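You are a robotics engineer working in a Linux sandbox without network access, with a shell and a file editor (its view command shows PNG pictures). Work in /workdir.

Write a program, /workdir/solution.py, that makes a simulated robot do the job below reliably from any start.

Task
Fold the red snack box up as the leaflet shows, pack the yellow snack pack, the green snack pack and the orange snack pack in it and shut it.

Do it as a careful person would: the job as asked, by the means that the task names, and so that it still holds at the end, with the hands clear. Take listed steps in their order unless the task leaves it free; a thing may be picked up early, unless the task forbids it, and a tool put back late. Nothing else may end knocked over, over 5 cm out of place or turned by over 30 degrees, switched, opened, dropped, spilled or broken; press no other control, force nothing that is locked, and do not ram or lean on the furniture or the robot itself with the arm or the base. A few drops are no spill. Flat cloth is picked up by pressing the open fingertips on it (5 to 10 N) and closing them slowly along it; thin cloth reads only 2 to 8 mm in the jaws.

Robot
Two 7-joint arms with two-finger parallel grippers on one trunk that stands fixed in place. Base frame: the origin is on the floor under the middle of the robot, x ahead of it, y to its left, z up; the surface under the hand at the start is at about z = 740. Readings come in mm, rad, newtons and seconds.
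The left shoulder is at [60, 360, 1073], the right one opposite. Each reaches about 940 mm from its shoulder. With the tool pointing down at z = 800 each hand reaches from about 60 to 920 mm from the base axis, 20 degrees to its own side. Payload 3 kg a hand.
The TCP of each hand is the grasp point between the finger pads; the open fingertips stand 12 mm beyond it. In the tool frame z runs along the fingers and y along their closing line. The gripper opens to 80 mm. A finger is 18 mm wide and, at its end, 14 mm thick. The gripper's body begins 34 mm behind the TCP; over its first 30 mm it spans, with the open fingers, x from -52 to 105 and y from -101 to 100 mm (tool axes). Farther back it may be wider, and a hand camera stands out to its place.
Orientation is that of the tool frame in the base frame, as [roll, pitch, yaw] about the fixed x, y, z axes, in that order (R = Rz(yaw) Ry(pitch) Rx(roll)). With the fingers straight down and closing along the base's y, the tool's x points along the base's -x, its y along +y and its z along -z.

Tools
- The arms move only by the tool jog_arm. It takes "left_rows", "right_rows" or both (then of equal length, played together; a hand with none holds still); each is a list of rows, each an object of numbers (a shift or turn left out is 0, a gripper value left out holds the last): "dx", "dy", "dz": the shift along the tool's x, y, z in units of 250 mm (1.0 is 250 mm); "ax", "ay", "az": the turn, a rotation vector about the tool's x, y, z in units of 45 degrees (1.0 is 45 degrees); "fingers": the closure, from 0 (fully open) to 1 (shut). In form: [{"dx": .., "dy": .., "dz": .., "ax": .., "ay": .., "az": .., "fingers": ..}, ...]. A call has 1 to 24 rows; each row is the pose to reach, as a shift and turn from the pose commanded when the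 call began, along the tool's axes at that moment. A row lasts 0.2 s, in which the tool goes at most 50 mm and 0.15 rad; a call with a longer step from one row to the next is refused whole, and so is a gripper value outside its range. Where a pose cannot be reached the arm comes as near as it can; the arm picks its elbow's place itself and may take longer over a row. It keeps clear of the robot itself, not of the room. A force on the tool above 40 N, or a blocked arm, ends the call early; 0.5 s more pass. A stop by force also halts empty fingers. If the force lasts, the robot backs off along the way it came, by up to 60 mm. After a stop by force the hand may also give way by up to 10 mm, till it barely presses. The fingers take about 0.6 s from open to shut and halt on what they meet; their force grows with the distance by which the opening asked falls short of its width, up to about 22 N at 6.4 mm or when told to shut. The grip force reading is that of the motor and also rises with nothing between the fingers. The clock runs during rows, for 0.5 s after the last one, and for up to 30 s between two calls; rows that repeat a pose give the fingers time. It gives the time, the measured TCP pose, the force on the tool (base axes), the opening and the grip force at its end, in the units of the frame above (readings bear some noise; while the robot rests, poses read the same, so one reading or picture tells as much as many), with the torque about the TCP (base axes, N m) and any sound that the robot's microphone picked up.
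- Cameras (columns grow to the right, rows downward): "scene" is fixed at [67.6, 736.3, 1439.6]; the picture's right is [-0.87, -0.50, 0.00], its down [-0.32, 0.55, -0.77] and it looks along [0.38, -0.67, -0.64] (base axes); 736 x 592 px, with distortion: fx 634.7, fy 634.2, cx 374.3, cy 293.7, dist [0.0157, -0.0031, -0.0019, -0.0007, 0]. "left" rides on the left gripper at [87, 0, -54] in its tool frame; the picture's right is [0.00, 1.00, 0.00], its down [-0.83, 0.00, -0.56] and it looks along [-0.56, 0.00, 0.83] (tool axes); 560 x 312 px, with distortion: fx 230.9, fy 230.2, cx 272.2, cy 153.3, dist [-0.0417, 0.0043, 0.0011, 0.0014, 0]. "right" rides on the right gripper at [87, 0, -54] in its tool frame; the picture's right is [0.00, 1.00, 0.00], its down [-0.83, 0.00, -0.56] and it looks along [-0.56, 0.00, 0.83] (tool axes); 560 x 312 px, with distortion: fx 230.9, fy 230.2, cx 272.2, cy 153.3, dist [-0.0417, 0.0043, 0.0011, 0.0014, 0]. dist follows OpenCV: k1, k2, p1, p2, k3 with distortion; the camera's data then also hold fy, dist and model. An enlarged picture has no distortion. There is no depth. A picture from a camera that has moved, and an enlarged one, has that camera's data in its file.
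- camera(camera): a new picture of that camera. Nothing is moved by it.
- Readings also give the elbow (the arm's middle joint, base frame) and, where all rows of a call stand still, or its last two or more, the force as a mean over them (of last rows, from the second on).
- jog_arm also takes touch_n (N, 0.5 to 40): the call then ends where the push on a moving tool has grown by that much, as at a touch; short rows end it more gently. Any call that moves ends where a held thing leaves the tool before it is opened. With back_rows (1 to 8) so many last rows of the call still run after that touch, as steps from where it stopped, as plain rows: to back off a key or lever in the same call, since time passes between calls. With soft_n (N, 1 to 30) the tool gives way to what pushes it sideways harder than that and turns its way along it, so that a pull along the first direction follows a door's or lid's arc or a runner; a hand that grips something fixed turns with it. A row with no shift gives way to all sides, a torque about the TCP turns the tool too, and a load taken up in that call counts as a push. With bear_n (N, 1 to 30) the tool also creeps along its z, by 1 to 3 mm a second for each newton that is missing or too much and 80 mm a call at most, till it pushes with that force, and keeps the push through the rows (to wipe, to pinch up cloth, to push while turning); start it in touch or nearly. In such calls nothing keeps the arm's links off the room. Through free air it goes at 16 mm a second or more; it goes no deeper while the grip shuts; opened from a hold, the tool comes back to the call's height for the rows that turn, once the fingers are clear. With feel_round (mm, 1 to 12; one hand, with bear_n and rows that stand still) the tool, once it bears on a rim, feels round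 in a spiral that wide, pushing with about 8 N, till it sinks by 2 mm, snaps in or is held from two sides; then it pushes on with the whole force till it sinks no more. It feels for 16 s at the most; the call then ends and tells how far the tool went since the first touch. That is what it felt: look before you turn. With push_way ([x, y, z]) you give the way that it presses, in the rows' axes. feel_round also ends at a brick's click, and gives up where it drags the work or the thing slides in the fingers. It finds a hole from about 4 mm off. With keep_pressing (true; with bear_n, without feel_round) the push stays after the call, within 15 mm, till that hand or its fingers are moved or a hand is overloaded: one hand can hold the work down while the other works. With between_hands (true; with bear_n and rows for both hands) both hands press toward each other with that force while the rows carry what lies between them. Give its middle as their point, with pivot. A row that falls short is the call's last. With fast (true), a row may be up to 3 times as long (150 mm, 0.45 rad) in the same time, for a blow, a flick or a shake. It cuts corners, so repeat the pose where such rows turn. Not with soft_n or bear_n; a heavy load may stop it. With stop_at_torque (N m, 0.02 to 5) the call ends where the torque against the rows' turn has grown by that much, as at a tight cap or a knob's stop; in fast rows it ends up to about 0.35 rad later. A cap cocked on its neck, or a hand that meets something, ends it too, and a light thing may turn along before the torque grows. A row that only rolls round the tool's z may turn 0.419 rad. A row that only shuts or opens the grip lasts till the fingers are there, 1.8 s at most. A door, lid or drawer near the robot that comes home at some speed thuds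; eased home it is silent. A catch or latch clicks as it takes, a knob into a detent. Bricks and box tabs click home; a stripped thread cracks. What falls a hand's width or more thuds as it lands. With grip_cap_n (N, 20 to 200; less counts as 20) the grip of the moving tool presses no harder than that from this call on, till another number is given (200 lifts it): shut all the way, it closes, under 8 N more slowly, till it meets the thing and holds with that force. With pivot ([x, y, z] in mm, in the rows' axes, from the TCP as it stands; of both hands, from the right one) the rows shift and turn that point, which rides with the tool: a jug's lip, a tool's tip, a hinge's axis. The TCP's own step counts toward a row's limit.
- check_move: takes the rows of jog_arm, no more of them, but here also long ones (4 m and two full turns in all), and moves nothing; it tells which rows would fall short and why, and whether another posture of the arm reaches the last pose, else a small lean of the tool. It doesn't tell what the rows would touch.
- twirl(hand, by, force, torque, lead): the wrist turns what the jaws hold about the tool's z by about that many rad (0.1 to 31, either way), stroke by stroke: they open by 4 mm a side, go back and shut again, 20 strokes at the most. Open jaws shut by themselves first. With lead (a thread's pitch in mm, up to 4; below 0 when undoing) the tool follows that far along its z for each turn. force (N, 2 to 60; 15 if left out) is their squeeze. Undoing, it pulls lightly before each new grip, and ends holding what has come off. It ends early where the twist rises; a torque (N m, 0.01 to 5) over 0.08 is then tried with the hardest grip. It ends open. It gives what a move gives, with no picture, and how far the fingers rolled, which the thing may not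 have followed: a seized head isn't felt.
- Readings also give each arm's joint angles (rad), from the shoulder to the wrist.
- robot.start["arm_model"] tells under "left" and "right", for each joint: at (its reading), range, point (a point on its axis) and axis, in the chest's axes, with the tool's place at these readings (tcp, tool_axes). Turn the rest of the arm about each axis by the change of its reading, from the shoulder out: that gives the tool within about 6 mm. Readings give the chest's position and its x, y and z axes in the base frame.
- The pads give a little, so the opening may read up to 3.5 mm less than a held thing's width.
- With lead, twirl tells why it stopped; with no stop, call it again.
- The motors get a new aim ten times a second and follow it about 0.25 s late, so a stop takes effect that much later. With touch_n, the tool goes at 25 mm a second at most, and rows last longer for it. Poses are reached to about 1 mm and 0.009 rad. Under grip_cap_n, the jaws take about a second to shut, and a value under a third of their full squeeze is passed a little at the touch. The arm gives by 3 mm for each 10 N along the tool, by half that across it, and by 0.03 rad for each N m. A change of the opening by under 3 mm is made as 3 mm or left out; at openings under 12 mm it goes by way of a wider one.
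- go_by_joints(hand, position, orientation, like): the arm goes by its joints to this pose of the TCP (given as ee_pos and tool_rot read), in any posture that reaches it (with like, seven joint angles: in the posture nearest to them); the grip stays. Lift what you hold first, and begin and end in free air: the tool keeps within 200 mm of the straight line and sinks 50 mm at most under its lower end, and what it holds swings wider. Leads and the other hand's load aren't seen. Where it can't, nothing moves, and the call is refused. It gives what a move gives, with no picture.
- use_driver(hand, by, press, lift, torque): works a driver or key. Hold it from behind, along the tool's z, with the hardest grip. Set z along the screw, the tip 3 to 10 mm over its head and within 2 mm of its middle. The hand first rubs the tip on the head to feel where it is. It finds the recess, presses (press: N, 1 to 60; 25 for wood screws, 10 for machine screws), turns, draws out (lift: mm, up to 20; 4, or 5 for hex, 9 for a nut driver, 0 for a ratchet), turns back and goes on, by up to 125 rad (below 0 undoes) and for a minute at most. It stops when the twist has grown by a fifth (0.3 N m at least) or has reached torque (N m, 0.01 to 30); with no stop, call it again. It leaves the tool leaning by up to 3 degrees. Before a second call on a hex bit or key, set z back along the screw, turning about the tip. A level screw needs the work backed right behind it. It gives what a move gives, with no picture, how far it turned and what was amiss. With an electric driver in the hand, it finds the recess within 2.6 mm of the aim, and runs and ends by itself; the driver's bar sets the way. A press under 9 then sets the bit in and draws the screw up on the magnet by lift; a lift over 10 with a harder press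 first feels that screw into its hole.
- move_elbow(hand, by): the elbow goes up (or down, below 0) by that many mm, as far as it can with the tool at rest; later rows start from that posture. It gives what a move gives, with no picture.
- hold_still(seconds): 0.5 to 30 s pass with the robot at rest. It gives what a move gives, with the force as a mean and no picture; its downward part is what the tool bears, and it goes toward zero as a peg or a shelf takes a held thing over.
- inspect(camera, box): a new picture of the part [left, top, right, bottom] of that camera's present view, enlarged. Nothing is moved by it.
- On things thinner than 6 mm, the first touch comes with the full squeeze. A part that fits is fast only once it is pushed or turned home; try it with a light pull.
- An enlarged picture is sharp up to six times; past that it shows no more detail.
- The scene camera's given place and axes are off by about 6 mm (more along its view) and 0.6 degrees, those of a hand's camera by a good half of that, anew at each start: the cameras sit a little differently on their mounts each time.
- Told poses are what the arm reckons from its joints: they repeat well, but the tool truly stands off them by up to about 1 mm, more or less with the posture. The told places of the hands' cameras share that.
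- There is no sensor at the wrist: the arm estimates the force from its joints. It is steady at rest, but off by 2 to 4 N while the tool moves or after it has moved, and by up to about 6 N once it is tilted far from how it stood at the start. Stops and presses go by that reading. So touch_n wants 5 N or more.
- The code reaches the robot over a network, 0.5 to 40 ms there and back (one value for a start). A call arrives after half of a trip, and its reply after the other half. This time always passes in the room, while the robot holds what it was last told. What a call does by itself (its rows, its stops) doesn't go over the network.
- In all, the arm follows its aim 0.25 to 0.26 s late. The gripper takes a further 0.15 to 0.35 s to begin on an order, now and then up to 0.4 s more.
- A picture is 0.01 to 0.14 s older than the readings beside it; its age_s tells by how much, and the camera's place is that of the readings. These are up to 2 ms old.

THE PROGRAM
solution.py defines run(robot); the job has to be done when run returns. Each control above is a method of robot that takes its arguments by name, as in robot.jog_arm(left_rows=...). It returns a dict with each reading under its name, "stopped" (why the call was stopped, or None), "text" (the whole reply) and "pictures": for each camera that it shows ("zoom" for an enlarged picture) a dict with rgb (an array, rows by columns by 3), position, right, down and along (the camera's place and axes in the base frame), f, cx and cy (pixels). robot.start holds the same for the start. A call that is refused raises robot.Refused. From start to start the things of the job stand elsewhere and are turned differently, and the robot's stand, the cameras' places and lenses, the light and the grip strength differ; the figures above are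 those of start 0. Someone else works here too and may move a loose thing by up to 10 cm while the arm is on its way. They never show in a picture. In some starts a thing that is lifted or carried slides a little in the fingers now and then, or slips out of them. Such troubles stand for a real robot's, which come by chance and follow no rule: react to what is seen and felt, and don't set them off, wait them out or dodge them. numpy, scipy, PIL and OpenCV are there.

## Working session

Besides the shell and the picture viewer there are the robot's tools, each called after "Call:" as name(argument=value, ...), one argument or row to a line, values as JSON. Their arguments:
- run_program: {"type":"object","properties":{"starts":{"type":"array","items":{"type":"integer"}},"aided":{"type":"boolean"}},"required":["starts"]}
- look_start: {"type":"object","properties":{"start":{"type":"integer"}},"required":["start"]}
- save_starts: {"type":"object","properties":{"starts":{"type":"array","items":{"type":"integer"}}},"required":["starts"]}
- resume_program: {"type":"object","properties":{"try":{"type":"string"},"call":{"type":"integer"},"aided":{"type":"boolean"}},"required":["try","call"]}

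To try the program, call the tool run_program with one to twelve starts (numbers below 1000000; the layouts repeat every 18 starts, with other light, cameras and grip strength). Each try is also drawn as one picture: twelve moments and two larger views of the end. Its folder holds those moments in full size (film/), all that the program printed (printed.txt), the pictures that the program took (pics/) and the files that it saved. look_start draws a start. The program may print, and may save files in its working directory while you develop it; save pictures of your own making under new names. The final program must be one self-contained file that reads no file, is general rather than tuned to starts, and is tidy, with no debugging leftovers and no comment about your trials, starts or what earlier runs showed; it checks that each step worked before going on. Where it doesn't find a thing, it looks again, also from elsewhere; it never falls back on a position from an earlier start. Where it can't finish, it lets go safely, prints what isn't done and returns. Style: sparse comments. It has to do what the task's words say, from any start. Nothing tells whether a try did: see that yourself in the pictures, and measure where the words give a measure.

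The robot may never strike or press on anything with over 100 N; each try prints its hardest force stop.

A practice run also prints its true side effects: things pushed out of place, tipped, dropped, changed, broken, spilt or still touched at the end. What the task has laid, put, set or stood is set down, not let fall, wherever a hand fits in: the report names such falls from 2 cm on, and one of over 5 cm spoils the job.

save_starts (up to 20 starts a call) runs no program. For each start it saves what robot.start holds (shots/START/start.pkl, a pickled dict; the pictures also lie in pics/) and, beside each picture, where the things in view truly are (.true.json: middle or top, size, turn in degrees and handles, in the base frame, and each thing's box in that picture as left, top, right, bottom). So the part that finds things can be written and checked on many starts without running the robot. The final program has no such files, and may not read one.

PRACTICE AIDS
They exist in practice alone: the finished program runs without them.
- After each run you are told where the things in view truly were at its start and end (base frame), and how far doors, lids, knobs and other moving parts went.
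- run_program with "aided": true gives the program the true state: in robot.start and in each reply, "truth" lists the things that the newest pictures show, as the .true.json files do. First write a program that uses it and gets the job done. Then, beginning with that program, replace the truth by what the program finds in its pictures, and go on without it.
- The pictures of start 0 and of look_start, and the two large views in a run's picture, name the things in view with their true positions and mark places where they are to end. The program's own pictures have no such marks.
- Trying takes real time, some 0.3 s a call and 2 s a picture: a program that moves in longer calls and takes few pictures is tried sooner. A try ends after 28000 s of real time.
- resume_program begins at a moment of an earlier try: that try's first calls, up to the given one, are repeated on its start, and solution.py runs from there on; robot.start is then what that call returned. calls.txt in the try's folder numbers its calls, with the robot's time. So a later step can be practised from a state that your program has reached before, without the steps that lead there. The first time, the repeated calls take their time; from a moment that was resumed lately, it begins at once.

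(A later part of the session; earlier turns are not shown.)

```bash
cd /workdir/dev && cat see.py
```

```text
# ---------------------------------------------------------------- seeing

LENS = vec(87, 0, -54)
FINE = 3
TABLE = 740
BOARD = (340, 760, 12)
PACK = (120, 42, 20)
PACKS = ("yellow", "green", "orange")


def mirrored(half):
    return half + [(-u, v) for u, v in half[::-1]]


# name: (parent, a point on the hinge, the way from the hinge, outline when flat)
PANELS = {
    "base": (None, (0, 0), (0, 1), mirrored([(86.5, -91.3), (86.5, 91.8)])),
    "front": ("base", (0, -91.3), (0, -1), mirrored([(87, -140), (87, -91.3)])),
    "rim": ("front", (0, -140), (0, -1), mirrored([(82.5, -147), (82.5, -140)])),
    "inner": ("rim", (0, -147), (0, -1), mirrored([(30, -194), (31, -196.5), (62, -196.5), (63, -194), (80, -194), (82.5, -147)])),
    "back": ("base", (0, 91.8), (0, 1), mirrored([(86, 91.8), (86, 140.8)])),
    "lid": ("back", (0, 140.8), (0, 1), mirrored([(82, 140.8), (82, 313.8)])),
    "flap": ("lid", (0, 313.8), (0, 1), mirrored([(76, 313.8), (65, 353)])),
}
END = {-1: "near", 1: "far"}
for su, end in END.items():
    for name, parent, hinge, way, outline in (
            ("side", "base", (86.5, 0), (1, 0), [(86.5, -90), (135, -90), (135, 90), (86.5, 90)]),
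            ("front ear", end + " side", (0, -88.3), (0, -1), [(89, -148), (123, -148), (132.5, -129), (132.5, -88.3), (89, -88.3)]),
            ("back ear", end + " side", (0, 88.5), (0, 1), [(89, 144), (123, 144), (132.5, 125), (132.5, 88.5), (89, 88.5)]),
            ("wing", "lid", (82, 0), (1, 0), [(82, 147), (89, 148), (97, 153), (105, 162), (113, 175), (122, 192), (122, 290), (82, 307)])):
        PANELS[end + " " + name] = (parent, (su * hinge[0], hinge[1]), (su * way[0], way[1]), [(su * u, v) for u, v in outline])


def beads(corners, step=5.0):
    """Points along a closed outline, its corners among them."""
    a = np.array(corners, float)
    return np.vstack([np.linspace(p, q, int(np.linalg.norm(q - p) / step) + 1, endpoint=False) for p, q in zip(a, np.roll(a, -1, 0))])


RIMS = {name: beads(panel[3]) for name, panel in PANELS.items()}


def box_faces(state, eye):
    """The outline, in the room, of the face that each panel turns to the eye."""
    placed = {None: (turn(Z, state["yaw"]), vec(state["x"], state["y"], state["z"] + 1.5))}
    faces = []
    for name, (parent, hinge, way, _) in PANELS.items():
        R, t = placed[parent]
        if state.get(name):
            bent, hinge = turn((way[1], -way[0], 0), state[name]), vec(*hinge, 0)
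            R, t = R @ bent, t + R @ (hinge - bent @ hinge)
        placed[name] = R, t
        faces.append(RIMS[name] @ R[:, :2].T + t + 1.5 * R[:, 2] * np.sign((eye - t) @ R[:, 2]))
    return faces


def signed_distance(mask):
    mask = mask.astype(np.uint8)
    depth = cv2.distanceTransform(mask, cv2.DIST_L2, 5) - cv2.distanceTransform(1 - mask, cv2.DIST_L2, 5)
    return (depth - 0.5 * np.sign(depth)) / FINE


def solid(mask):
    """The mask with its slits and holes filled."""
    mask = cv2.morphologyEx(mask.astype(np.uint8), cv2.MORPH_CLOSE, cv2.getStructuringElement(cv2.MORPH_ELLIPSE, (4 * FINE + 1,) * 2))
    return cv2.drawContours(mask, cv2.findContours(mask, cv2.RETR_EXTERNAL, cv2.CHAIN_APPROX_SIMPLE)[0], -1, 1, -1)


def sample(image, px):
    return map_coordinates(image, px.T[::-1], order=1, mode="nearest")


class View:
    """A hand camera's picture; mount is that camera's error (mm and degrees, in its own axes)."""

    def __init__(self, hand, picture, tool, gap, mount):
        self.hand, self.c, self.mount = hand, picture, mount
        self.axes = np.array([picture[k] for k in ("right", "down", "along")], float).T
        rgb = cv2.GaussianBlur(picture["rgb"].astype(np.float32), (0, 0), 0.6)
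        self.rgb = cv2.resize(rgb, None, fx=FINE, fy=FINE, interpolation=cv2.INTER_LINEAR)
        self.clear = np.zeros(self.rgb.shape[:2], np.uint8)
        self.clear[3 * FINE:-3 * FINE, 3 * FINE:-3 * FINE] = 1
        for s in (-1, 1):
            finger = [(x, s * (gap / 2 + y), z) for x in (-15, 15) for y, z in ((-5, 16), (19, 16), (-5, -40), (40, -40))]
            cv2.fillConvexPoly(self.clear, cv2.convexHull(self.pixels(tool[0] + np.array(finger) @ tool[1].T, np.zeros(6)).astype(np.int32)), 0)
        r, g, b = cv2.split(self.rgb)
        self.redness = (r - g - np.abs(g - b)) / (r + 10)
        self.red = solid(self.redness > 0.27)
        self.depth = signed_distance(self.red)

    def eye(self, mount=None):
        mount = self.mount if mount is None else mount
        return self.c["position"] + self.axes @ mount[:3], self.axes @ Rot.from_rotvec(np.radians(mount[3:])).as_matrix()

    def pixels(self, points, mount=None):
        eye, axes = self.eye(mount)
        p = (points - eye) @ axes
        x, y = np.clip(p[:, :2] / np.maximum(p[:, 2:], 1), -2, 2).T
        k1, k2, p1, p2, k3 = self.c["dist"]
        rr = x * x + y * y
        k = 1 + rr * (k1 + rr * (k2 + rr * k3))
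        u = self.c["cx"] + self.c["f"] * (x * k + 2 * p1 * x * y + p2 * (rr + 2 * x * x))
        v = self.c["cy"] + self.c["fy"] * (y * k + 2 * p2 * x * y + p1 * (rr + 2 * y * y))
        return (np.c_[u, v] + 0.5) * FINE - 0.5

    def draw(self, faces, mount=None):
        mask = np.zeros_like(self.clear)
        for face in faces:
            cv2.fillPoly(mask, [np.round(self.pixels(face, mount) * 16).astype(np.int32)], 1, shift=4)
        return mask

    def mismatch(self, state):
        drawn = self.draw(box_faces(state, self.eye()[0]))
        return np.count_nonzero((drawn ^ self.red) & self.clear)

    def chart(self, image, centre, reach, cell):
        """The image laid on the level square around centre; NaN where that is hidden."""
        s = np.arange(-(reach // cell), reach // cell + 1) * cell
        px = self.pixels(centre + np.stack(np.meshgrid(s, s, [0], indexing="ij"), -1).reshape(-1, 3))
        return np.where(sample(self.clear, px) > 0, sample(image.astype(np.float32), px), np.nan).reshape(len(s), len(s))

    def colours(self):
        """Masks of the board and of each pack, told apart by how their colours differ from the board's."""
        hue, rich, bright = cv2.split(cv2.cvtColor(self.rgb / 255, cv2.COLOR_RGB2HSV))
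        wood = (hue > 27) & (hue < 45) & (rich > 0.28) & (rich < 0.62)
        hue0, rich0 = (np.median(hue[wood]), np.median(rich[wood])) if wood.mean() > 0.02 else (36, 0.45)
        return {"board": (hue < 65) & (rich > 0.62 * rich0) | (self.red > 0),
                "yellow": (hue > hue0 + 7) & (hue < 66) & (rich > 0.9 * rich0),
                "green": (hue > 66) & (hue < 150) & (rich > 0.29) & (bright > 0.13),
                "orange": (hue > 13) & (hue < hue0 - 5) & (rich > 1.1 * rich0)}


def aim(target, far, yaw, lean):
    """The pose from which a hand's camera sees the target, clear of the fingers."""
    R = attitude(yaw, lean)
    return target - R @ (LENS + far * vec(-0.44, 0, 0.9)), R, 80


def find_rectangle(chart, centre, cell, size, yaws):
    """The frame of the rectangle that stands out best from its surroundings, and by how much."""
    k = int((np.hypot(*size) / 2 + 15) / cell)
    x, y = np.mgrid[-k:k + 1, -k:k + 1] * cell
    best = -1, None
    for yaw in yaws:
        c, s = cs(yaw)
        out = np.maximum(np.abs(c * x + s * y) - size[0] / 2, np.abs(c * y - s * x) - size[1] / 2)
        inside = np.clip(0.5 - out / cell, 0, 1)
        ring = np.clip(0.5 - (out - 10) / cell, 0, 1) - inside
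        score = cv2.filter2D(chart, -1, inside / inside.sum() - ring / ring.sum(), borderType=cv2.BORDER_CONSTANT)
        if score.max() > best[0]:
            at = (np.unravel_index(score.argmax(), score.shape) - vec(*score.shape) // 2) * cell
            best = score.max(), Frame(centre + vec(*at, 0), yaw)
    return best


def find_board(views, centre):
    charts = np.ma.masked_invalid([view.chart(view.colours()["board"], centre, 640, 4) for view in views])
    return find_rectangle(charts.mean(0).filled(0.5) - 0.5, centre, 4, BOARD[:2], np.arange(-12, 12.1, 0.5))


def areas(mask):
    """For each cell, the size of the patch that it belongs to."""
    _, patches, stats, _ = cv2.connectedComponentsWithStats(mask, connectivity=4)
    return stats[patches, cv2.CC_STAT_AREA]


def bounds(points):
    """The middle, the length and width, and the yaw of the smallest rectangle around level points."""
    a, b, c, _ = cv2.boxPoints(cv2.minAreaRect(points[:, :2].astype(np.float32)))
    short, long = sorted((b - a, c - b), key=np.linalg.norm)
    return (a + c) / 2, np.linalg.norm([long, short], axis=1), np.degrees(np.arctan2(long[1], long[0]))


def find_pack(view, name, centre, reach):
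    """The pack's frame, on the level of centre, or None; and how well it is seen: 1 for its whole outline."""
    cell, middle = 1.5, centre + PACK[2] / 2 * Z
    raw = (view.chart(view.colours()[name], middle, reach, cell) > 0.5).astype(np.uint8)
    # Fill in the print, then drop the fringes of edges between other colours, and what is too large.
    body = cv2.morphologyEx(raw, cv2.MORPH_CLOSE, np.ones((3, 3)))
    body[areas(1 - body) < 3500 / cell ** 2] = 1
    body = cv2.morphologyEx(body, cv2.MORPH_OPEN, np.ones((5, 5)))
    body[areas(body) > 11000 / cell ** 2] = 0
    contrast, rough = find_rectangle((body + (body | raw)) / 2, centre, cell, PACK[:2], range(0, 180, 6))
    if contrast < 0.27:
        return None, 0
    eye = view.eye()[0]
    for mask in (body, cv2.morphologyEx(body | raw, cv2.MORPH_OPEN, np.ones((2, 2)))):
        spots = np.insert((np.argwhere(mask) - len(mask) // 2) * cell + centre[:2], 2, 0, axis=1)
        spots = spots[(np.abs(rough.local(spots)[:, :2]) < (85, 34)).all(1)]
        if len(spots) * cell ** 2 > 2500:
            at, size, yaw = bounds(spots)
            corners = Frame((*at, middle[2]), yaw).world((np.indices((2, 2, 2)).reshape(3, -1).T - 0.5) * PACK)
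            cast, due, _ = bounds(eye + (corners - eye) * (middle[2] - eye[2]) / (corners[:, 2:] - eye[2]))
            if (np.abs(size - due) < (9, 7)).all():
                return Frame((*(2 * at - cast), centre[2]), yaw), 1
    return rough, min(contrast, 0.99)


def fit_box(views, state, free, tune=()):
    """Fits the named values of the box's state, and the mounts of the cameras in `tune`, to the red outline.
    Returns the state and the share of its outline that is really there."""
    state = dict(state)
    mounts = {view.hand: view.mount for view in views}
    x = np.concatenate([[state.get(name, 0.0) for name in free]] + [mounts[h] for h in tune])
    expected = np.concatenate([x[:len(free)], np.zeros(6 * len(tune))])
    leeway = np.concatenate([np.full(len(free), 20), np.tile([4, 4, 4, 0.4, 0.4, 0.4], len(tune))])

    def outline(x):
        state.update(zip(free, x))
        mounts.update(zip(tune, x[len(free):].reshape(-1, 6)))
        return [box_faces(state, view.eye(mounts[view.hand])[0]) for view in views]

    def misses(x, keep):
        off = [sample(view.depth, view.pixels(np.vstack(faces)[k], mounts[view.hand])) for view, faces, k in zip(views, outline(x), keep)]
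        return np.concatenate(off + [(x - expected) / leeway])

    for scale in (6, 2, 0.7):
        keep = []
        for view, faces in zip(views, outline(x)):
            px = view.pixels(np.vstack(faces), mounts[view.hand])
            drawn = signed_distance(solid(view.draw(faces, mounts[view.hand])))
            keep.append((sample(drawn, px) < 0.45) & (sample(view.clear, px) > 0))
        if sum(k.sum() for k in keep) < 40:
            return state, 0.0
        x = x - 1 + least_squares(lambda d: misses(x + d - 1, keep), np.ones(len(x)), diff_step=0.02, loss="cauchy", f_scale=scale, max_nfev=30).x
    share = float(np.mean(np.abs(misses(x, keep)[:-len(x)]) < 2))
    for view in views:
        view.mount[:] = mounts[view.hand]
    return state, share


def search_box(view, state, panels):
    """Rough values for a box that isn't as expected."""
    def middle(mask):
        chart = view.chart(mask, vec(state["x"], state["y"], state["z"]), 520, 4) > 0.5
        sizes = areas(chart.astype(np.uint8)) * chart
        return np.argwhere(sizes == sizes.max()).mean(0) * 4

    for _ in range(3):
        x, y = (state["x"], state["y"]) + middle(view.red) - middle(view.draw(box_faces(state, view.eye()[0])))
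        state = {**state, "x": x, "y": y}
    steps = {"yaw": 4, "x": 6, "y": 6, **dict.fromkeys(panels, 16)}
    for shrink in (1, 1, 2, 4):
        for name, step in steps.items():
            tries = [{**state, name: state.get(name, 0) + k * step / shrink} for k in sorted(range(-7, 8), key=abs)]
            costs = np.array([view.mismatch(t) for t in tries])
            state = tries[np.argmax(costs <= 1.03 * costs.min())]
    return state


def ear_angle(view, state, name):
    """An ear that sticks out shows in the outline; one that stands over red card, by its brown top edge.
    None where the view shows neither."""
    angle = min((90, -30, -45, -15), key=lambda a: view.mismatch({**state, name: a}))
    if angle < 0:
        return angle
    u, v = np.abs(RIMS[name]).T
    top, angles = (u > 132) & (v > 97), np.arange(0, 141, 2)
    edges = [box_faces({**state, name: a}, view.eye()[0])[list(PANELS).index(name)][top] for a in angles]
    redness = np.array([sample(view.redness, view.pixels(edge)).mean() for edge in edges])
    dip = np.minimum(redness[:-10], redness[10:]) - redness[5:-5]
    return angles[5 + dip.argmax()] + 3 if dip.max() > 0.06 else None
```

```bash
cd /workdir/dev && cat fold.py pack.py lid.py
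```

```text
# ---------------------------------------------------------------- folding

CORNER = vec(-9, -14, 12)
SQUARE = {"left": -90, "right": 90}
FRONT_U = -12


def land(b, h, pose):
    """Sets the fingertips on the card."""
    p, R, gap = pose
    b.move(h, [(p + 70 * Z, R, gap), (p + 7 * Z, R, gap)])
    if not b.touch(h, 16, 7):
        raise Trouble("no card under the fingers")


def hold(b, h, pose, force=22, out=0.0):
    b.fly(h, (pose[0] + 140 * Z, *pose[1:]), out)
    land(b, h, pose)
    b.bear(h, force, keep_pressing=True)
    b.holder = h


def hold_lid(b, F):
    hold(b, "left", F.pose((0, 290, 3), -90, (0, 18), 80), 20)


def feel_board(b, F):
    """The height of the board under the blank."""
    land(b, "left", F.pose((0, 0, 3), gap=80))
    level = b.point("left")[2] - 3; st(b, "landed %.1f" % level, "left")
    b.release("left")
    return level


def drag_blank(b, way):
    """Draws the blank through the frames in `way`."""
    land(b, "left", way[0].pose((0, 30, 3), gap=80))
    b.bear("left", 15)
    z = way[0].local(b.cmd["left"][0])[2] - TIP[2]
    b.move("left", [G.pose((0, 30, z)) for G in way], 10, bear_n=15); st(b, "dragged", "left")
    b.release("left")


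def fold_panel(b, h, H, width, top, side=0):
    """Folds a panel to `top` and lets it spring back. H lies on its hinge, with x away from the panel."""
    spin = 90 if top > 130 else 0

    def at(x, z, a=0, most=20):
        return H.pose((x, 9, z), 90 - spin * np.interp(a, (55, 115), (0, 1)), (-np.interp(a, (22, 50), (0, most)), side), 0, CORNER)

    def arc(a):
        c, s = cs(a)
        back = np.interp(a, (20, 45, 70, 90, 130), (-4, -2, 1.5, 1.5, 0))
        m, n = cs(np.interp(a, (22, 50, 70, 180), (90, 70, 70, 180)))
        return at(-width * c + 9 * m - back * n, max(floor + 2, 1.5 + width * s - 9 * n - back * m), a)

    b.move(h, [at(-width - 8, 70), at(-width - 8, 6)])
    b.touch(h, 10)
    floor = H.local(b.point(h, CORNER))[2]
    # Friction lifts the edge; it stays high enough for the finger to get under it.
    b.move(h, [at(-width - 6, floor + 0.3), at(5 - width, floor + 0.3)], 2.5); st(b, "in z0=%.1f" % floor, h, H, CORNER)
    b.move(h, [at((5 - width) * cs(a)[0], floor + (width - 5) * cs(a)[1]) for a in (3, 6, 10, 15, 20, 26, 32, 38, 44, 50, 56)]); st(b, "up", h, H, CORNER)
    b.move(h, [at(-width - 8, 0.75 * width), at(-width - 8, floor + 2)], 12); st(b, "out")
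    b.move(h, [arc(a) for a in range(18, 56, 5)], 5); st(b, "53", h, H, CORNER)
    b.move(h, [arc(58 + (top - 58) * cs(a)[1]) for a in range(0, 91, 3)]); st(b, "top", h, H, CORNER)
    b.wait(3 if spin else 2); st(b, "held", h, H, CORNER)
    if spin:
        b.move(h, [arc(a) for a in np.linspace(top, 115, 5)] + [at(-14, 42, 115, 12), at(-18, 100, 115, np.interp(H.o[0], (320, 460), (6, 16)))], 12); st(b, "rest")
    else:
        b.move(h, [arc(a) for a in np.linspace(top, 70, 6)] + [at(-36, 30, 70), at(-50, 70, 70)], 12); st(b, "rest")


def fold_lengthwise(b, F, su, v, hinge, width, top=168):
    """Stands up a side or a wing, while the other hand holds the card down across from it."""
    out = np.interp(F.world((0, v, 0))[1], (130, 240), (0.5, 0.25))
    if su < 0:
        h = "right"
        hold(b, "left", F.pose((hinge - 37, v, 5), -180, (20, 0), 80), out=out)
        b.move(h, [F.pose((-hinge - width - 30, v - 60, 110), 90, gap=0)])
    else:
        h = "left"
        b.fly(h, F.pose((140, v + 110, 130), -90), out)
        hold(b, "right", F.pose((41 - hinge, v, 5), 0, (-15, 0), 80))
    fold_panel(b, h, F.sub((su * hinge, v, 0), 90 + su * 90), width, top)
    b.release(b.holder)


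def fold_ear(b, h, F, su, sv, start, top=160):
    """Turns the ear at the corner su, sv inwards between the finger pads."""
    def at(a, gap, z=25.5):
        r = np.interp(a, (60, 120), (40, 52 if sv < 0 else 49))
        along = vec(-su * cs(a)[1], sv * cs(a)[0])
        lean = vec(2 if su > 0 else np.interp(a, (30, 80), (4, -2)), 0)
        if h == "right" and sv > 0:
            lean -= along * np.interp(a, (40, 90), (7, 0))
        return F.pose((*(vec(su * (86.5 + z / 30), sv * 88.4) + r * along), z), SQUARE[h] + su * sv * a, lean, gap)

    start, gap = (max(start, -12), 76) if start < 30 else (start, 30)
    b.move(h, [at(start, gap, 75), at(start, gap)], 20)
    b.grip(h, 6)
    b.move(h, [at(a, 6) for a in np.linspace(start, top, 27)]); st(b, "ear top", h, F)
    b.wait(4); st(b, "held", h, F)
    b.move(h, [at(a, 6) for a in np.linspace(top, 100, 10)])
    b.move(h, [at(100, 36)])
    b.move(h, [at(100, 36, 85)]); st(b, "ear rest")


def square_side(b, h, F, su):
    at = lambda u, z: F.pose((su * (u + 14), 50 if h == "left" else -20, z), SQUARE[h], gap=0)
    b.move(h, [at(106, 85), at(106, 38), at(85.5, 38)], 15); st(b, "nudge", h, F)
    b.move(h, [at(106, 38), at(106, 90)], 25); st(b, "nudged")


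def fold_ears(b, h, F, corners):
    ready = F.pose((corners[0][0] * 100, corners[0][1] * 130, 130), SQUARE[h], gap=40)
    if h == "right":
        hold_lid(b, F)
        b.move(h, [ready])
    else:
        b.fly(h, ready, out=0.3)
        hold(b, "right", F.pose((0, -170, 3), 90, (0, -15), 80), 20)
    for su, sv, start in corners:
        fold_ear(b, h, F, su, sv, start)
        if sv > 0:
            square_side(b, h, F, su)
    b.release(b.holder)


def roll_front(b, F):
    """Lifts the front wall and rolls the inner wall over the ears."""
    h = "right"

    def outer(v, z, lean=0, gap=0):
        return F.pose((FRONT_U, v, z), 0, (0, lean), gap, (0, gap / 2 + 14, 12))

    def arc(a, r, gap=0):
        return outer(-91.3 - r * cs(a)[0], floor + r * cs(a)[1], -min(30, a), gap)

    b.move(h, [outer(-202, 110), outer(-202, 6)])
    b.touch(h, 12)
    floor = F.local(b.point(h))[2]
    # As with the sides, friction lifts the edge till it stays high enough to get under.
    b.move(h, [outer(-200, floor + 0.3), outer(-190, floor + 0.1)], 2.5); st(b, "in z0=%.1f" % floor, h, F)
    b.move(h, [arc(a, np.interp(a, (0, 25, 35, 52), (98.7, 99.5, 98, 88))) for a in (2, 4, 7, 10, 14, 18, 22, 26, 30, 35, 40, 44, 48, 52, 52)]); st(b, "52", h, F)
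    b.move(h, [outer(-205, 45, -20), outer(-205, 8)], 12); st(b, "out", h, F)
    b.move(h, [outer(-193, 11, -10), outer(-183, 21, -20), outer(-171, 34, -30)], 4); st(b, "under", h, F)
    b.move(h, [arc(a, 84) for a in range(30, 56, 5)]); st(b, "55", h, F)
    b.move(h, [b.shifted(h, gap=60)] * 2)
    b.move(h, [arc(a, 83, 60) for a in (76, 80, 85, 90)]); st(b, "90", h, F)
    for v, z, gap in ((-80, 80, 60), (-69, 74, 60), (-62, 67, 50), (-56, 62, 43), (-50, 58, 38)):
        b.move(h, [outer(v, z, -30, gap)], 7); st(b, "roll", h, F)


def catch_front(b, F):
    """Stands up a front wall that has sprung back with the inner wall already rolled."""
    def at(a, r, lean=35, gap=50):
        return F.pose((FRONT_U, -92.8 - r * cs(a)[0], r * cs(a)[1]), 0, (0, -lean), gap, (0, -gap / 2, 12))

    b.move("right", [at(65, 130), at(50, 75)])
    b.move("right", [at(42, 40)], 5); st(b, "behind", "right", F)
    b.move("right", [at(a, 38, 35 - (a - 45) / 6, 50 - (a - 45) / 5) for a in range(45, 91, 5)]); st(b, "caught", "right", F)


def tuck_front(b, F):
    """Brings the inner wall down, pinches it upright and presses its tabs home with the palm."""
    h = "right"
    for z, lean, gap in ((30, 27, 38), (26, 22, 38), (20, 14, 34), (13, 8, 31), (6, 0, 31), (9, 0, 31)):
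        b.move(h, [F.pose((FRONT_U, -92.8, z), 0, (0, -lean), gap, (0, -gap / 2, 12))], 4); st(b, "down", h, F)
    for _ in range(6):
        # Rocking takes the tabs' weight off the base.
        v = -94 + max(b.opening(h) - 6, 9) / 2
        b.move(h, [F.pose((FRONT_U, v, 10), 0, (0, -lean), 0) for lean in (0, 0, 0, 2, 4, 6, 8, 10, 10, 6, 3, 0, 0)]); st(b, "pinch", h, F)
        if b.opening(h) < 10.2:
            break
    if not 6 < b.opening(h) < 10.2:
        raise Trouble("the inner wall isn't upright between the fingers")
    if "click" not in b.now["text"]:
        b.move(h, [F.pose((FRONT_U, -89.5, 9.5))])
        b.ease_grip(h, 15); st(b, "eased %.0f" % b.now["right_grasp_force"])
        for force in (19, 29):
            b.bear(h, force, 10); st(b, "palm", h, F)
            if "click" in b.now["text"]:
                break
        b.shift(h, force / 3 * Z)
    b.grip(h, 60)
    b.release(h, 80)


def fold_front(b, F, rolled):
    hold(b, "left", F.pose((15, 130, 3), -180, gap=80), out=0.45)
    (catch_front if rolled else roll_front)(b, F)
    tuck_front(b, F)
    b.release("left", 100); st(b, "released")


def seat_front(b, F):
    h = "right"
    b.park("left")
    for u in (-46, 46):
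        b.move(h, [F.pose((u, -83, z), 90, gap=0) for z in (100, 58)])
        b.touch(h, 10, 7)
        b.bear(h, 15, 8); st(b, "seat", h, F)
        b.release(h, 50)


def crease_flap(b, F, top=130):
    b.move("left", [F.pose((20, 420, 120), 0, (12, 0), 0)])
    hold(b, "right", F.pose((0, 172, 3), 90, (0, -10), 50, (9, 0, 12)))
    fold_panel(b, "left", F.sub((1, 313.8, 0), -90), 39.2, top, 12)
    b.release("right", 110)


def pinch_front(b, F, u=0):
    at = lambda z: F.pose((u, -88, z), gap=22)
    b.move("right", [at(110), at(60)])
    b.move("right", [at(26)], 15)
    if not 5 < b.grip("right", 0) < 13:
        raise Trouble("the front wall isn't between the fingers")


def free_front(b):
    b.grip("right", 20)
    b.shift("right", 40 * Z)


def draw_tray(b, F, G):
    b.park("left")
    pinch_front(b, F); st(b, "pinched %.1f" % b.opening("right"), "right", F)
    b.move("right", [G.pose((0, -88, 26.3))], 15)
    free_front(b); st(b, "drawn")


# ---------------------------------------------------------------- packing

PACK_RIM = np.insert(beads(mirrored([(60, -21), (60, 21)])), 2, 0, axis=1)
# The tray's walls, thickened by the slant of the fingers; the back is open between the ears.
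TRAY_RIM = np.array([(u, v, 0) for grow in (-11, 0, 11) for u, v in beads(mirrored([(87 + grow, -88 - grow), (87 + grow, 88 + grow)]))
                     if v < 0 or abs(u) > 27])


def plan_grip(P, obstacles):
    """The fingers' room, the place along the pack, as near its middle as they have room, and their gap."""
    x, y, _ = P.local(obstacles).T
    grips = [(0, 72)] + [(at, 54) for at in (0, -16, 16, -32, 32, -48, 48)]
    rooms = [min(5, np.maximum(np.abs(x - at) - 9, np.abs(y) - gap / 2 - 14).min()) for at, gap in grips]
    return max(rooms), *grips[np.argmax(rooms)]


def grip_pack(b, P, offset, gap, floor):
    """Reaches down to `floor` at most; tells whether the pack is held."""
    h = "right"

    def over(z):
        return P.pose((offset, 0, z), wrap(P.yaw, 90, 180) - P.yaw, gap=gap)

    b.move(h, [over(90), over(55)], 30)
    if not b.move(h, [over(9)], 4, touch_n=8):
        b.touch(h, 11 - floor, 7)
    st(b, "down", h, P)
    low = P.local(b.point(h))[2] < 30
    b.shift(h, 4 * Z)
    if low and 39.3 < b.grip(h, 38) < 46:
        st(b, "grip %.1f %.0fN" % (b.opening(h), b.now["right_grasp_force"]), h, P)
        return True
    b.grip(h, gap)
    b.shift(h, 70 * Z)
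    return False


def draw_pack(b, P, side, F):
    """Draws a pack sideways with the fingertips on its top; one that stands on edge falls flat."""
    h = "right"
    hold_lid(b, F)
    b.move(h, [P.pose((0, 3 * side, z), wrap(P.yaw + 90, 90, 180) - P.yaw, gap=0) for z in (110, 80)])
    if b.touch(h, 74):
        st(b, "on top", h, P)
        b.move(h, [b.shifted(h, 40 * side * P.R[:, 1])], 4, bear_n=5); st(b, "drawn", h, P)
    b.release(h)
    b.release("left")


def carry_pack(b, P, offset, F, v):
    """Sets the pack, taken at P, down across the tray at v."""
    h, yaw = "right", wrap(P.yaw, 90, 180)
    end = 180 * round(yaw / 180)
    way = [P.pose((offset, 0, 72), yaw - P.yaw)] + [F.pose((offset * cs(end + P.yaw - yaw)[0], v, z), end) for z in (72, 30)]
    try:
        b.move(h, way, 25, carry=True); st(b, "over %.1f" % b.opening(h), h, F)
    finally:
        if b.opening(h) > 39.3:
            b.touch(h, F.local(b.point(h))[2] - 2); st(b, "set", h, F)
    b.grip(h, 50)
    b.shift(h, 70 * Z, 20)


def push_pack(b, F, v, goal):
    """Pushes the pack at v towards the front wall."""
    def at(v, z):
        return F.pose((0, v + 35, z), gap=0)

    b.move("right", [at(v + 7, 110), at(v + 7, 30)])
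    if b.move("right", [at(v + 7, 10)], 3, touch_n=8):
        raise Trouble("no room behind the pack")
    b.move("right", [at(goal, 10), at(goal + 5, 10)], 8); st(b, "pushed", "right", F)
    b.shift("right", 80 * Z)


# ---------------------------------------------------------------- shutting

LID_U = 43


def on_lid(wall, lid, s, out=0.0):
    """(v, z) of the point s along the lid from its hinge and `out` off its middle plane."""
    c, n = cs(wall + lid)
    return vec(91.8, 1.5) + 49 * vec(*cs(wall)) + s * vec(c, n) + out * vec(n, -c)


def bend(a):
    """The back wall's and the lid's angles when the lid is pushed up to a."""
    wall = min(90, a - min(a / 2, 9))
    return wall, a - wall


def raised(state):
    """By how much the lid's end is raised about the back wall's hinge."""
    v, z = on_lid(state.get("back", 0), state.get("lid", 0), 173) - (91.8, 1.5)
    return max(0, wrap(np.degrees(np.arctan2(z, v)), 90))


def lid_finger(F, a, off=0.0):
    """The left hand, open, with its rear finger under the end of the lid, which is raised by a."""
    lean = np.interp(a, (15, 25, 60, 112, 135, 155, 180), (55, 62, 62, 62, 66, 53, 24))
    s = np.interp(a, (55, 100), (158, 146))
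    if lean > 180 - a:
        return F.pose((LID_U, *on_lid(*bend(a), s - 14, 1.5)), 0, (0, lean), 80, (0, 54, 12))
    p = on_lid(*bend(a), 174.5, 1.5) - (174.5 - s) * vec(*cs(max(a, 90 - lean))) + off * vec(*cs(-lean))
    return F.pose((LID_U, *p), 0, (0, lean), 80, (0, 40, 12))


def lift_lid(b, F, start):
    """The right hand lifts the lid by a wing, so that the left gets a finger under it."""
    def wing(a, height=22, gap=0):
        return F.pose((-81.5, *on_lid(*bend(a), 95, -height)), 90, (0, -12 - a), gap)

    b.go({"right": [wing(start, 110, 22)], "left": [F.pose((LID_U, 400, 110 + 4 * start), 0, (0, 30), 80)]})
    for h in HANDS:
        b.swing(h, b.shifted(h))
    b.move("right", [wing(start, 50, 22)])
    b.move("right", [wing(start, 22, 22)], 10)
    b.grip("right", 0); st(b, "pinched %.1f" % b.opening("right"), "right", F)
    b.move("right", [wing(a) for a in np.linspace(start, 15, 8)[1:]]); st(b, "lifted %.1f" % b.opening("right"), "right", F)
    if not 1.2 < b.opening("right") < 5:
        raise Trouble("the wing isn't between the fingers")
    p, R, gap = lid_finger(F, 15, 7)
    b.move("left", [(p + F.R @ vec(0, 40, 10), R, gap), (p, R, gap)], 25)
    b.move("left", [lid_finger(F, 15.3)], 3); st(b, "under", "left", F, (0, 40, 12))
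    b.grip("right", 20)
    b.move("right", [wing(15, 80, 20)], 25); st(b, "let go")


def reach_lid(b, F, a):
    """Brings the left hand behind a lid that stands up by more than a."""
    p, R, gap = lid_finger(F, a)
    b.fly("left", F.pose((LID_U, 400, 280), 0, (0, 30)))
    b.move("left", [(p - 70 * R[:, 2] + 50 * Z, R, gap), (p - 70 * R[:, 2], R, gap)])
    b.move("left", [(p, R, gap)], 12); st(b, "reached %.0f" % a, "left", F, (0, 40, 12))


def crease_back(b, F, start):
    pinch_front(b, F, -35); st(b, "anchored")
    b.move("left", [lid_finger(F, a) for a in np.arange(start + 2, 62, 3)]); st(b, "60", "left", F, (0, 40, 12))
    b.move("left", [lid_finger(F, a) for a in np.linspace(64, 112, 15)]); st(b, "112", "left", F, (0, 40, 12))
    b.wait(3)
    b.move("left", [lid_finger(F, a) for a in np.linspace(108, 62, 12)]); st(b, "62", "left", F, (0, 40, 12))
    free_front(b); st(b, "free")


def straddle(F, lid, back=0.0, wall=True):
    """The left hand with its front finger on the lid and its rear one behind the back wall."""
    e = 90 - lid
    depth = (on_lid(90, lid, 0, 1.5) - (93.3, 38)) @ vec(*cs(e))[::-1]
    tilt = np.degrees(np.arcsin(depth / 80))
    p = vec(93.3, 38) + 80 * vec(-cs(e + tilt)[0], cs(e + tilt)[1]) + back * vec(cs(e)[0], -cs(e)[1])
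    return F.pose((LID_U, *p), 0, (0, e + (tilt if wall else -2)), 80, (0, -40, 12))


def close_lid(b, F, start):
    """The left hand brings the lid down; the right keeps the box from sliding, then steers the flap in."""
    def guide(v, z, lean=20):
        return F.pose((0, v, z), 90, (0, -lean), 80, (-9, 0, 12))

    def slide(k):
        return F.pose((LID_U, *on_lid(90, 45 + 17 * k, 132 - 72 * k, 1.5)), 0, (0, 66 - 38 * k), 80, (0, 54, 12))

    b.move("right", [guide(-110, 90), guide(-104, 47, 42)])
    b.move("right", [guide(-93.5, 47, 42)], 5); st(b, "stop", "right", F, (-9, 0, 12))
    b.move("left", [lid_finger(F, a) for a in np.linspace(start, 135, 20)]); st(b, "135", "left", F, (0, 54, 12))
    b.move("left", [slide(k) for k in np.linspace(0.1, 1, 10)]); st(b, "slid", "left", F, (0, 54, 12))
    b.move("left", [straddle(F, 62, -78, False), straddle(F, 66, 12, False)], 10); st(b, "slid 2", "left", F, (0, -40, 12))
    b.move("left", [straddle(F, 67, 12), straddle(F, 68)], 4); st(b, "straddle", "left", F, (0, -40, 12))
    b.move("right", [guide(-112, 52, 42), guide(-112, 90), guide(-100, 90)], 20)
    b.move("right", [guide(-88, 89), guide(-72, 84)], 3); st(b, "flap in", "right", F, (-9, 0, 12))
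    for angles in (range(69, 77), range(77, 84)):
        b.go({"left": [straddle(F, a) for a in angles],
              "right": [guide(np.interp(a, (68, 76, 79, 83), (-72, -75, -75, -78)), np.interp(a, (68, 76), (84, 61))) for a in angles]}); st(b, "tuck", "right", F, (-9, 0, 12))
    b.move("right", [guide(-100, 63), guide(-130, 110)], 15); st(b, "away")
    b.move("left", [straddle(F, a) for a in range(84, 94)]); st(b, "home", "left", F, (0, -40, 12))
    b.shift("left", F.R @ vec(0, 1, 8), 2); st(b, "8 up")
    b.shift("left", F.R @ vec(0, 10, 25), 4); st(b, "33 up")
    b.shift("left", F.R @ vec(0, 120, 100)); st(b, "left off")
```

```bash
cd /workdir/dev && cat job.py
```

```text
# ---------------------------------------------------------------- the job

PLACE = ("x", "y", "yaw")
SIDES = ("near side", "far side")
EARS = {(su, sv): f"{END[su]} {wall} ear" for su in END for sv, wall in ((-1, "front"), (1, "back"))}
# distance, yaw and lean of the hands' looks at the box
LOOKS = {"left": ((320, 0, (22, 0)), (420, 0, (20, 0)), (340, -90, (0, -15))),
         "right": ((320, 90, (0, 15)), (400, 90, (0, 0)), (340, 180, (-15, 0)))}
SURVEY = (("left", -40, 320, 0, (22, 0)), ("left", 200, 320, 0, (14, 0)), ("left", 0, 300, -90, (0, -15)), ("left", 40, 320, -180, (0, 0)),
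          ("right", -40, 320, 90, (0, 15)), ("right", -200, 320, 180, (-15, 0)), ("right", -90, 300, 90, (0, 0)))
SEARCH = ((-290, 350, 90, (0, 20)), (-290, 380, 180, (-15, 0)), (-260, 350, 90, (0, 0)), (-420, 380, 90, (0, 15)), (0, 380, 90, (0, 15)))


def handy(x):
    """The greatest y at which the right hand has easy reach over the whole tray."""
    return np.interp(x, (500, 600), (150, 70))


class Job:
    def __init__(self, robot):
        self.b = Bot(robot)
        self.box = {"x": 500.0, "y": 100.0, "z": TABLE + BOARD[2], "yaw": 0.0}
        self.board = None
        self.packs = {}

    @property
    def F(self):
        return Frame((self.box["x"], self.box["y"], self.box["z"]), self.box["yaw"])

    def views(self, hand, target, *looks):
        """A view of the target for each look (distance, yaw, lean) that the arm can take."""
        self.b.park("left" if hand == "right" else "right")
        for look in looks:
            with suppress(Trouble):
                self.b.fly(hand, aim(target, *look))
                yield self.b.look(hand)

    def fit(self, view, panels=(), or_else=()):
        # Till the survey is made, a free height takes up the camera's error.
        free = PLACE + panels + (() if self.board else ("z",))
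        fits = [fit_box([view], {**self.box, **dict(zip(panels, angles))}, free) for angles in ((), *or_else)]
        if max(share for _, share in fits) < 0.88:
            fits += [fit_box([view], search_box(view, state, panels), free) for state, _ in fits]
        fits[1:] = [fit for fit in fits[1:] if all(-15 < fit[0][name] < 135 or "ear" in name for name in panels)]
        state, share = min(fits, key=lambda fit: view.mismatch(fit[0]) + 2000 * (fit is not fits[0]))
        seen(self, view, state, share, panels)
        if share > 0.8:
            self.box = {**state, "z": self.box["z"]}
        return share > 0.8

    def see(self, *panels, hand="left", v=40, first=0, or_else=()):
        """Brings the box's place and the angles of these panels up to date; or_else lists other angles to expect."""
        for look in (LOOKS[hand] * 2)[first:]:
            before = self.F
            for view in self.views(hand, before.world((0, v, 0)), look):
                if self.fit(view, panels, or_else) and np.linalg.norm(self.F.o - before.o) < 40:
                    return view
        raise Trouble("the box is not to be made out")

    def let_go(self):
        """Frees the hands; one that holds the card down does so till the other is clear."""
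        b = self.b
        if b.holder:
            with suppress(Trouble):
                b.bear(b.holder, 15, keep_pressing=True)
        for h in sorted(HANDS, key=lambda h: h == b.holder):
            if b.pose(h)[0][2] < 900:
                if h != b.holder:
                    with suppress(Trouble):
                        if b.opening(h) > 1.2:
                            b.grip(h, min(80, b.opening(h) + 45))
                        b.shift(h, -45 * b.cmd[h][1][:, 2], 15)
                try:
                    b.release(h)
                except Trouble:
                    with suppress(Trouble):
                        b.shift(h, vec(20, np.sign(SHOULDER[h][1]) * 60, 40), 20)
                        b.release(h)

    def repeat(self, what, act, done, tries=3, whole=False):
        """Acts until `done` finds the step done. With `whole`, one that got done by a mishap is done over once."""
        for left in reversed(range(tries)):
            mishap = False
            try:
                act()
            except Trouble as why:
                print(f"{what}: {why}"); fail(self)
                self.let_go()
                mishap = True
            if done():
                if not (mishap and whole and left):
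                    return
                whole = False
        raise Trouble(f"could not {what}")

    def survey(self):
        """Finds the blank and the board. The flat blank, seen from many sides, also shows how the cameras really sit."""
        for target in ((500, 150), (500, -20), (620, 150), (440, 300)):
            overview = list(self.views("left", vec(*target, self.box["z"]), (430, 0, (12, 0))))
            if any(map(self.fit, overview)):
                break
        self.see()
        self.box["z"] = feel_board(self.b, self.F)
        for _ in range(3):
            views = [view for hand, v, *look in SURVEY for view in self.views(hand, self.F.world((0, v, 0)), look)]
            state, share = fit_box(views, self.box, PLACE, HANDS); seen(self, views[-1], state, share, ()); print(self.b.mounts)
            if share > 0.9:
                self.box = state
                self.board = find_board(overview + views, self.F.o)[1]; rep(self, "board")
                return
            self.see()
        raise Trouble("the blank is not to be made out")

    def spot(self, name, views):
        """Goes through the views until one shows the whole pack; tells whether it was seen at all."""
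        self.packs.pop(name, None)
        best = 0
        for view, centre, reach in views:
            for other in PACKS:
                P, score = find_pack(view, other, centre, reach)
                if other == name and score > best:
                    self.packs[name], best = P, score
                elif other != name and P and (score == 1 or other not in self.packs):
                    self.packs[other] = P
            rep(self, "packs")
            if best == 1:
                break
        return best > 0

    def search(self, name):
        places = [(self.F.world((0, v, 0)), look) for v, *look in SEARCH]
        views = ((view, at, 320) for at, look in places for view in self.views("right", at, look))
        if name not in self.packs and not self.spot(name, views):
            raise Trouble(f"the {name} pack is not to be found")
        return self.packs[name]

    def close_in(self, name):
        """Brings the right hand over a pack; returns the pack's frame as seen from there."""
        for _ in range(3):
            P = self.search(name)
            leans = ((0, 0), (0, 22 if P.o[1] < 50 else -15), (22 if P.o[0] < 470 else -22, 0))
            looks = [(230, wrap(P.yaw, 90, 180), lean) for lean in leans]
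            if self.spot(name, ((view, P.o, 200) for view in self.views("right", P.o, *looks))):
                return self.packs[name]
        raise Trouble(f"the {name} pack is not to be made out")

    def work_place(self, room, lane=0):
        """A place for the box that is clear of the leaflet and in easy reach, with the packs `room` before its middle
        and `lane` more where a finger has to come down."""
        self.packs.clear()
        u, v, _ = self.board.local(np.vstack([self.search(name).world(PACK_RIM) for name in PACKS])).T
        near = np.clip(392 - self.board.o[0], -70, -48)
        least = (v + room + lane * (np.abs(u - near) < 45)).max()
        liked = self.board.local((self.box["x"], min(self.box["y"], handy(self.board.o[0] + near)), 0))[1]
        return self.board.sub((near, max(least, liked), 0), 0)

    def place_blank(self):
        goal = self.work_place(212, 34); print("goal", goal.o, goal.yaw)

        def drag():
            u, v, _ = goal.local(self.F.o)
            drag_blank(self.b, [self.F, goal.sub((u, max(v, 0), 0), self.F.yaw - goal.yaw), goal.sub((0, max(v, 0), 0), 0), goal])
            self.box.update(x=goal.o[0], y=goal.o[1], yaw=goal.yaw)

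        def there():
            self.see()
            u, v, _ = goal.local(self.F.o)
            return abs(u) < 10 and -5 < v < 20 and abs(self.F.yaw - goal.yaw) < 4

        if not there():
            self.repeat("draw the blank clear", drag, there, 5)

    def stand_up(self, su, kind, v, hinge, width, least):
        name = f"{END[su]} {kind}"
        loose = (EARS[su, -1], EARS[su, 1]) if kind == "side" else ()

        def upright():
            self.box.update({name: 85, **dict.fromkeys(loose, -30)})
            self.see(name, *loose, v=max(v, 0) + 20, or_else=[(0, 0, 0)])
            return self.box[name] > least

        self.repeat(f"stand the {name} up", lambda: fold_lengthwise(self.b, self.F, su, v, hinge, width), upright)

    def fold_sides(self):
        for su in END:
            self.stand_up(su, "side", -30, 86.5, 48.5, 78)

    def see_ears(self, names):
        self.box.update(dict.fromkeys(names, 90))
        for k in (0, 2, 1):
            view = self.see(*SIDES, v=0, first=k)
            angles = {name: ear_angle(view, self.box, name) for name in names}
            self.box.update({name: angle or -30 for name, angle in angles.items()}); rep(self, "ears")
            names = [name for name in names if angles[name] is None]
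            if not names:
                return

    def fold_ears(self):
        shares = {"right": [(-1, -1), (1, -1)], "left": [(1, 1)]}
        in_reach = np.linalg.norm(self.F.world((-66, 125, 0))[:2] - SHOULDER["right"]) < 812
        shares["right" if in_reach else "left"].append((-1, 1))
        self.box.update(dict.fromkeys(EARS.values(), -30))
        for h, corners in shares.items():
            def due():
                return [(*corner, self.box[EARS[corner]]) for corner in corners if self.box[EARS[corner]] < 78]

            def turned():
                self.see_ears([EARS[corner] for corner in corners])
                return not due()

            self.repeat("turn the ears in", lambda: fold_ears(self.b, h, self.F, due()), turned)

    def fold_front(self):
        def locked():
            self.box.update(front=90, rim=90, inner=90)
            self.see("front", "rim", "inner", v=0, or_else=((0, 0, 0), (45, 50, 40)))
            return self.box["front"] > 82 and self.box["rim"] + self.box["inner"] > 150

        def lock():
            if self.box.get("front", 0) < 82:
                fold_front(self.b, self.F, self.box.get("front", 0) > 28)
            if locked():
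                seat_front(self.b, self.F)

        self.repeat("lock the front wall", lock, locked, 5, whole=True)

    def fetch(self, name):
        """Grips a pack; one that is hemmed in or doesn't lie flat is drawn free first."""
        for drawn in (False, True):
            P = self.close_in(name)
            walls = self.F.world(TRAY_RIM)
            obstacles = np.vstack([Q.world(PACK_RIM) for Q in self.packs.values() if Q is not P] + [walls])
            room, offset, gap = plan_grip(P, obstacles)
            if room <= -2:
                # It may lie on top of the others.
                room, offset, gap = plan_grip(P, walls)
            print("offset", offset, gap, round(room, 1)); tp(self)
            on_board = (np.abs(self.board.local(P.o)[:2]) < vec(*BOARD[:2]) / 2).all()
            if room > -2 and grip_pack(self.b, P, offset, gap, 0 if on_board else -BOARD[2]):
                return P, offset
            ends = {side: P.sub((0, 40 * side, 0), 0) for side in (-1, 1)}
            side = max(ends, key=lambda s: (plan_grip(ends[s], obstacles)[0], -np.linalg.norm(ends[s].o - self.F.o)))
            if not drawn:
                draw_pack(self.b, P, side, self.F)
        raise Trouble("the fingers get no hold")

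    def stow(self, name, v, goal):
        def carry():
            carry_pack(self.b, *self.fetch(name), self.F, v)

        def place():
            return self.F.local(self.packs[name].o)

        def lies_inside():
            return (self.spot(name, ((self.see(hand="right", v=0, first=k), self.F.o + 3 * Z, 150) for k in range(3)))
                    and abs(place()[0]) < 11 and -51 < place()[1] < 75 and abs(wrap(self.packs[name].yaw - self.F.yaw, 0, 180)) < 12)

        self.repeat(f"pack the {name} pack", carry, lies_inside, 6, whole=True)
        self.repeat(f"push the {name} pack home", lambda: push_pack(self.b, self.F, place()[1], goal), lambda: lies_inside() and place()[1] < goal + 10)

    def pack(self):
        if self.box["y"] > handy(self.box["x"]) + 20:
            self.move_tray(*self.work_place(150).o[:2])
        for name, v, goal in zip(PACKS, (26, 26, 60), (-44, 0, 44)):
            self.stow(name, v, goal)

    def move_tray(self, x, y):
        goal = Frame((x, y, self.box["z"]), self.board.yaw)

        def draw():
            draw_tray(self.b, self.F, goal)
            self.box.update(x=x, y=y, yaw=goal.yaw)

        def there():
            self.see(v=150)
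            return np.linalg.norm(self.F.o - goal.o) < 15

        if np.linalg.norm(self.F.o - goal.o) > 15:
            self.repeat("draw the tray into reach", draw, there)

    def fold_lid(self):
        x, y, _ = self.board.o
        self.move_tray(x - 70, max(y - 265, -80))
        for su in END:
            self.stand_up(su, "wing", 205, 82, 39, 85)

        def creased():
            self.box["flap"] = 70
            self.see("flap", v=230, or_else=[(0,)])
            return self.box["flap"] > 58

        self.repeat("crease the flap", lambda: crease_flap(self.b, self.F), creased)
        if self.box["x"] < 420:
            self.move_tray(min(x + 10, 460), self.box["y"])

    def shut(self):
        def close():
            a = raised(self.box)
            if a < 20:
                lift_lid(self.b, self.F, a)
                a = 15
            else:
                a = min(a - 4, 135)
                reach_lid(self.b, self.F, a)
            if a < 58:
                crease_back(self.b, self.F, a)
                a = 64
            close_lid(self.b, self.F, a)

        def closed():
            self.box.update(back=88, lid=92, flap=88)
            self.see("back", "lid", "flap", v=0, first=1, or_else=((0, 0, 70), (30, 5, 70), (45, 45, 70), (85, 50, 70)))
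            return self.box["back"] + self.box["lid"] > 175

        self.repeat("shut the lid", close, closed, 4)


def run(robot):
    job = Job(robot)
    steps = [("find the blank", job.survey), ("draw the blank clear", job.place_blank),
             ("fold the sides", job.fold_sides), ("fold the ears", job.fold_ears), ("lock the front wall", job.fold_front),
             ("pack the snacks", job.pack), ("fold the wings and the flap", job.fold_lid), ("shut the lid", job.shut)]
    steps = resume(job, steps)
    try:
        while steps:
            mark(job, steps[0][0])
            steps[0][1]()
            steps.pop(0)
    except Trouble as why:
        print(f"Stopped: {why}. Not done: {', '.join(name for name, _ in steps)}.")
    try:
        job.let_go()
        for h in HANDS:
            job.b.park(h)
    except Trouble as why:
        print(f"The hands are not parked: {why}")
    finish(job)
```

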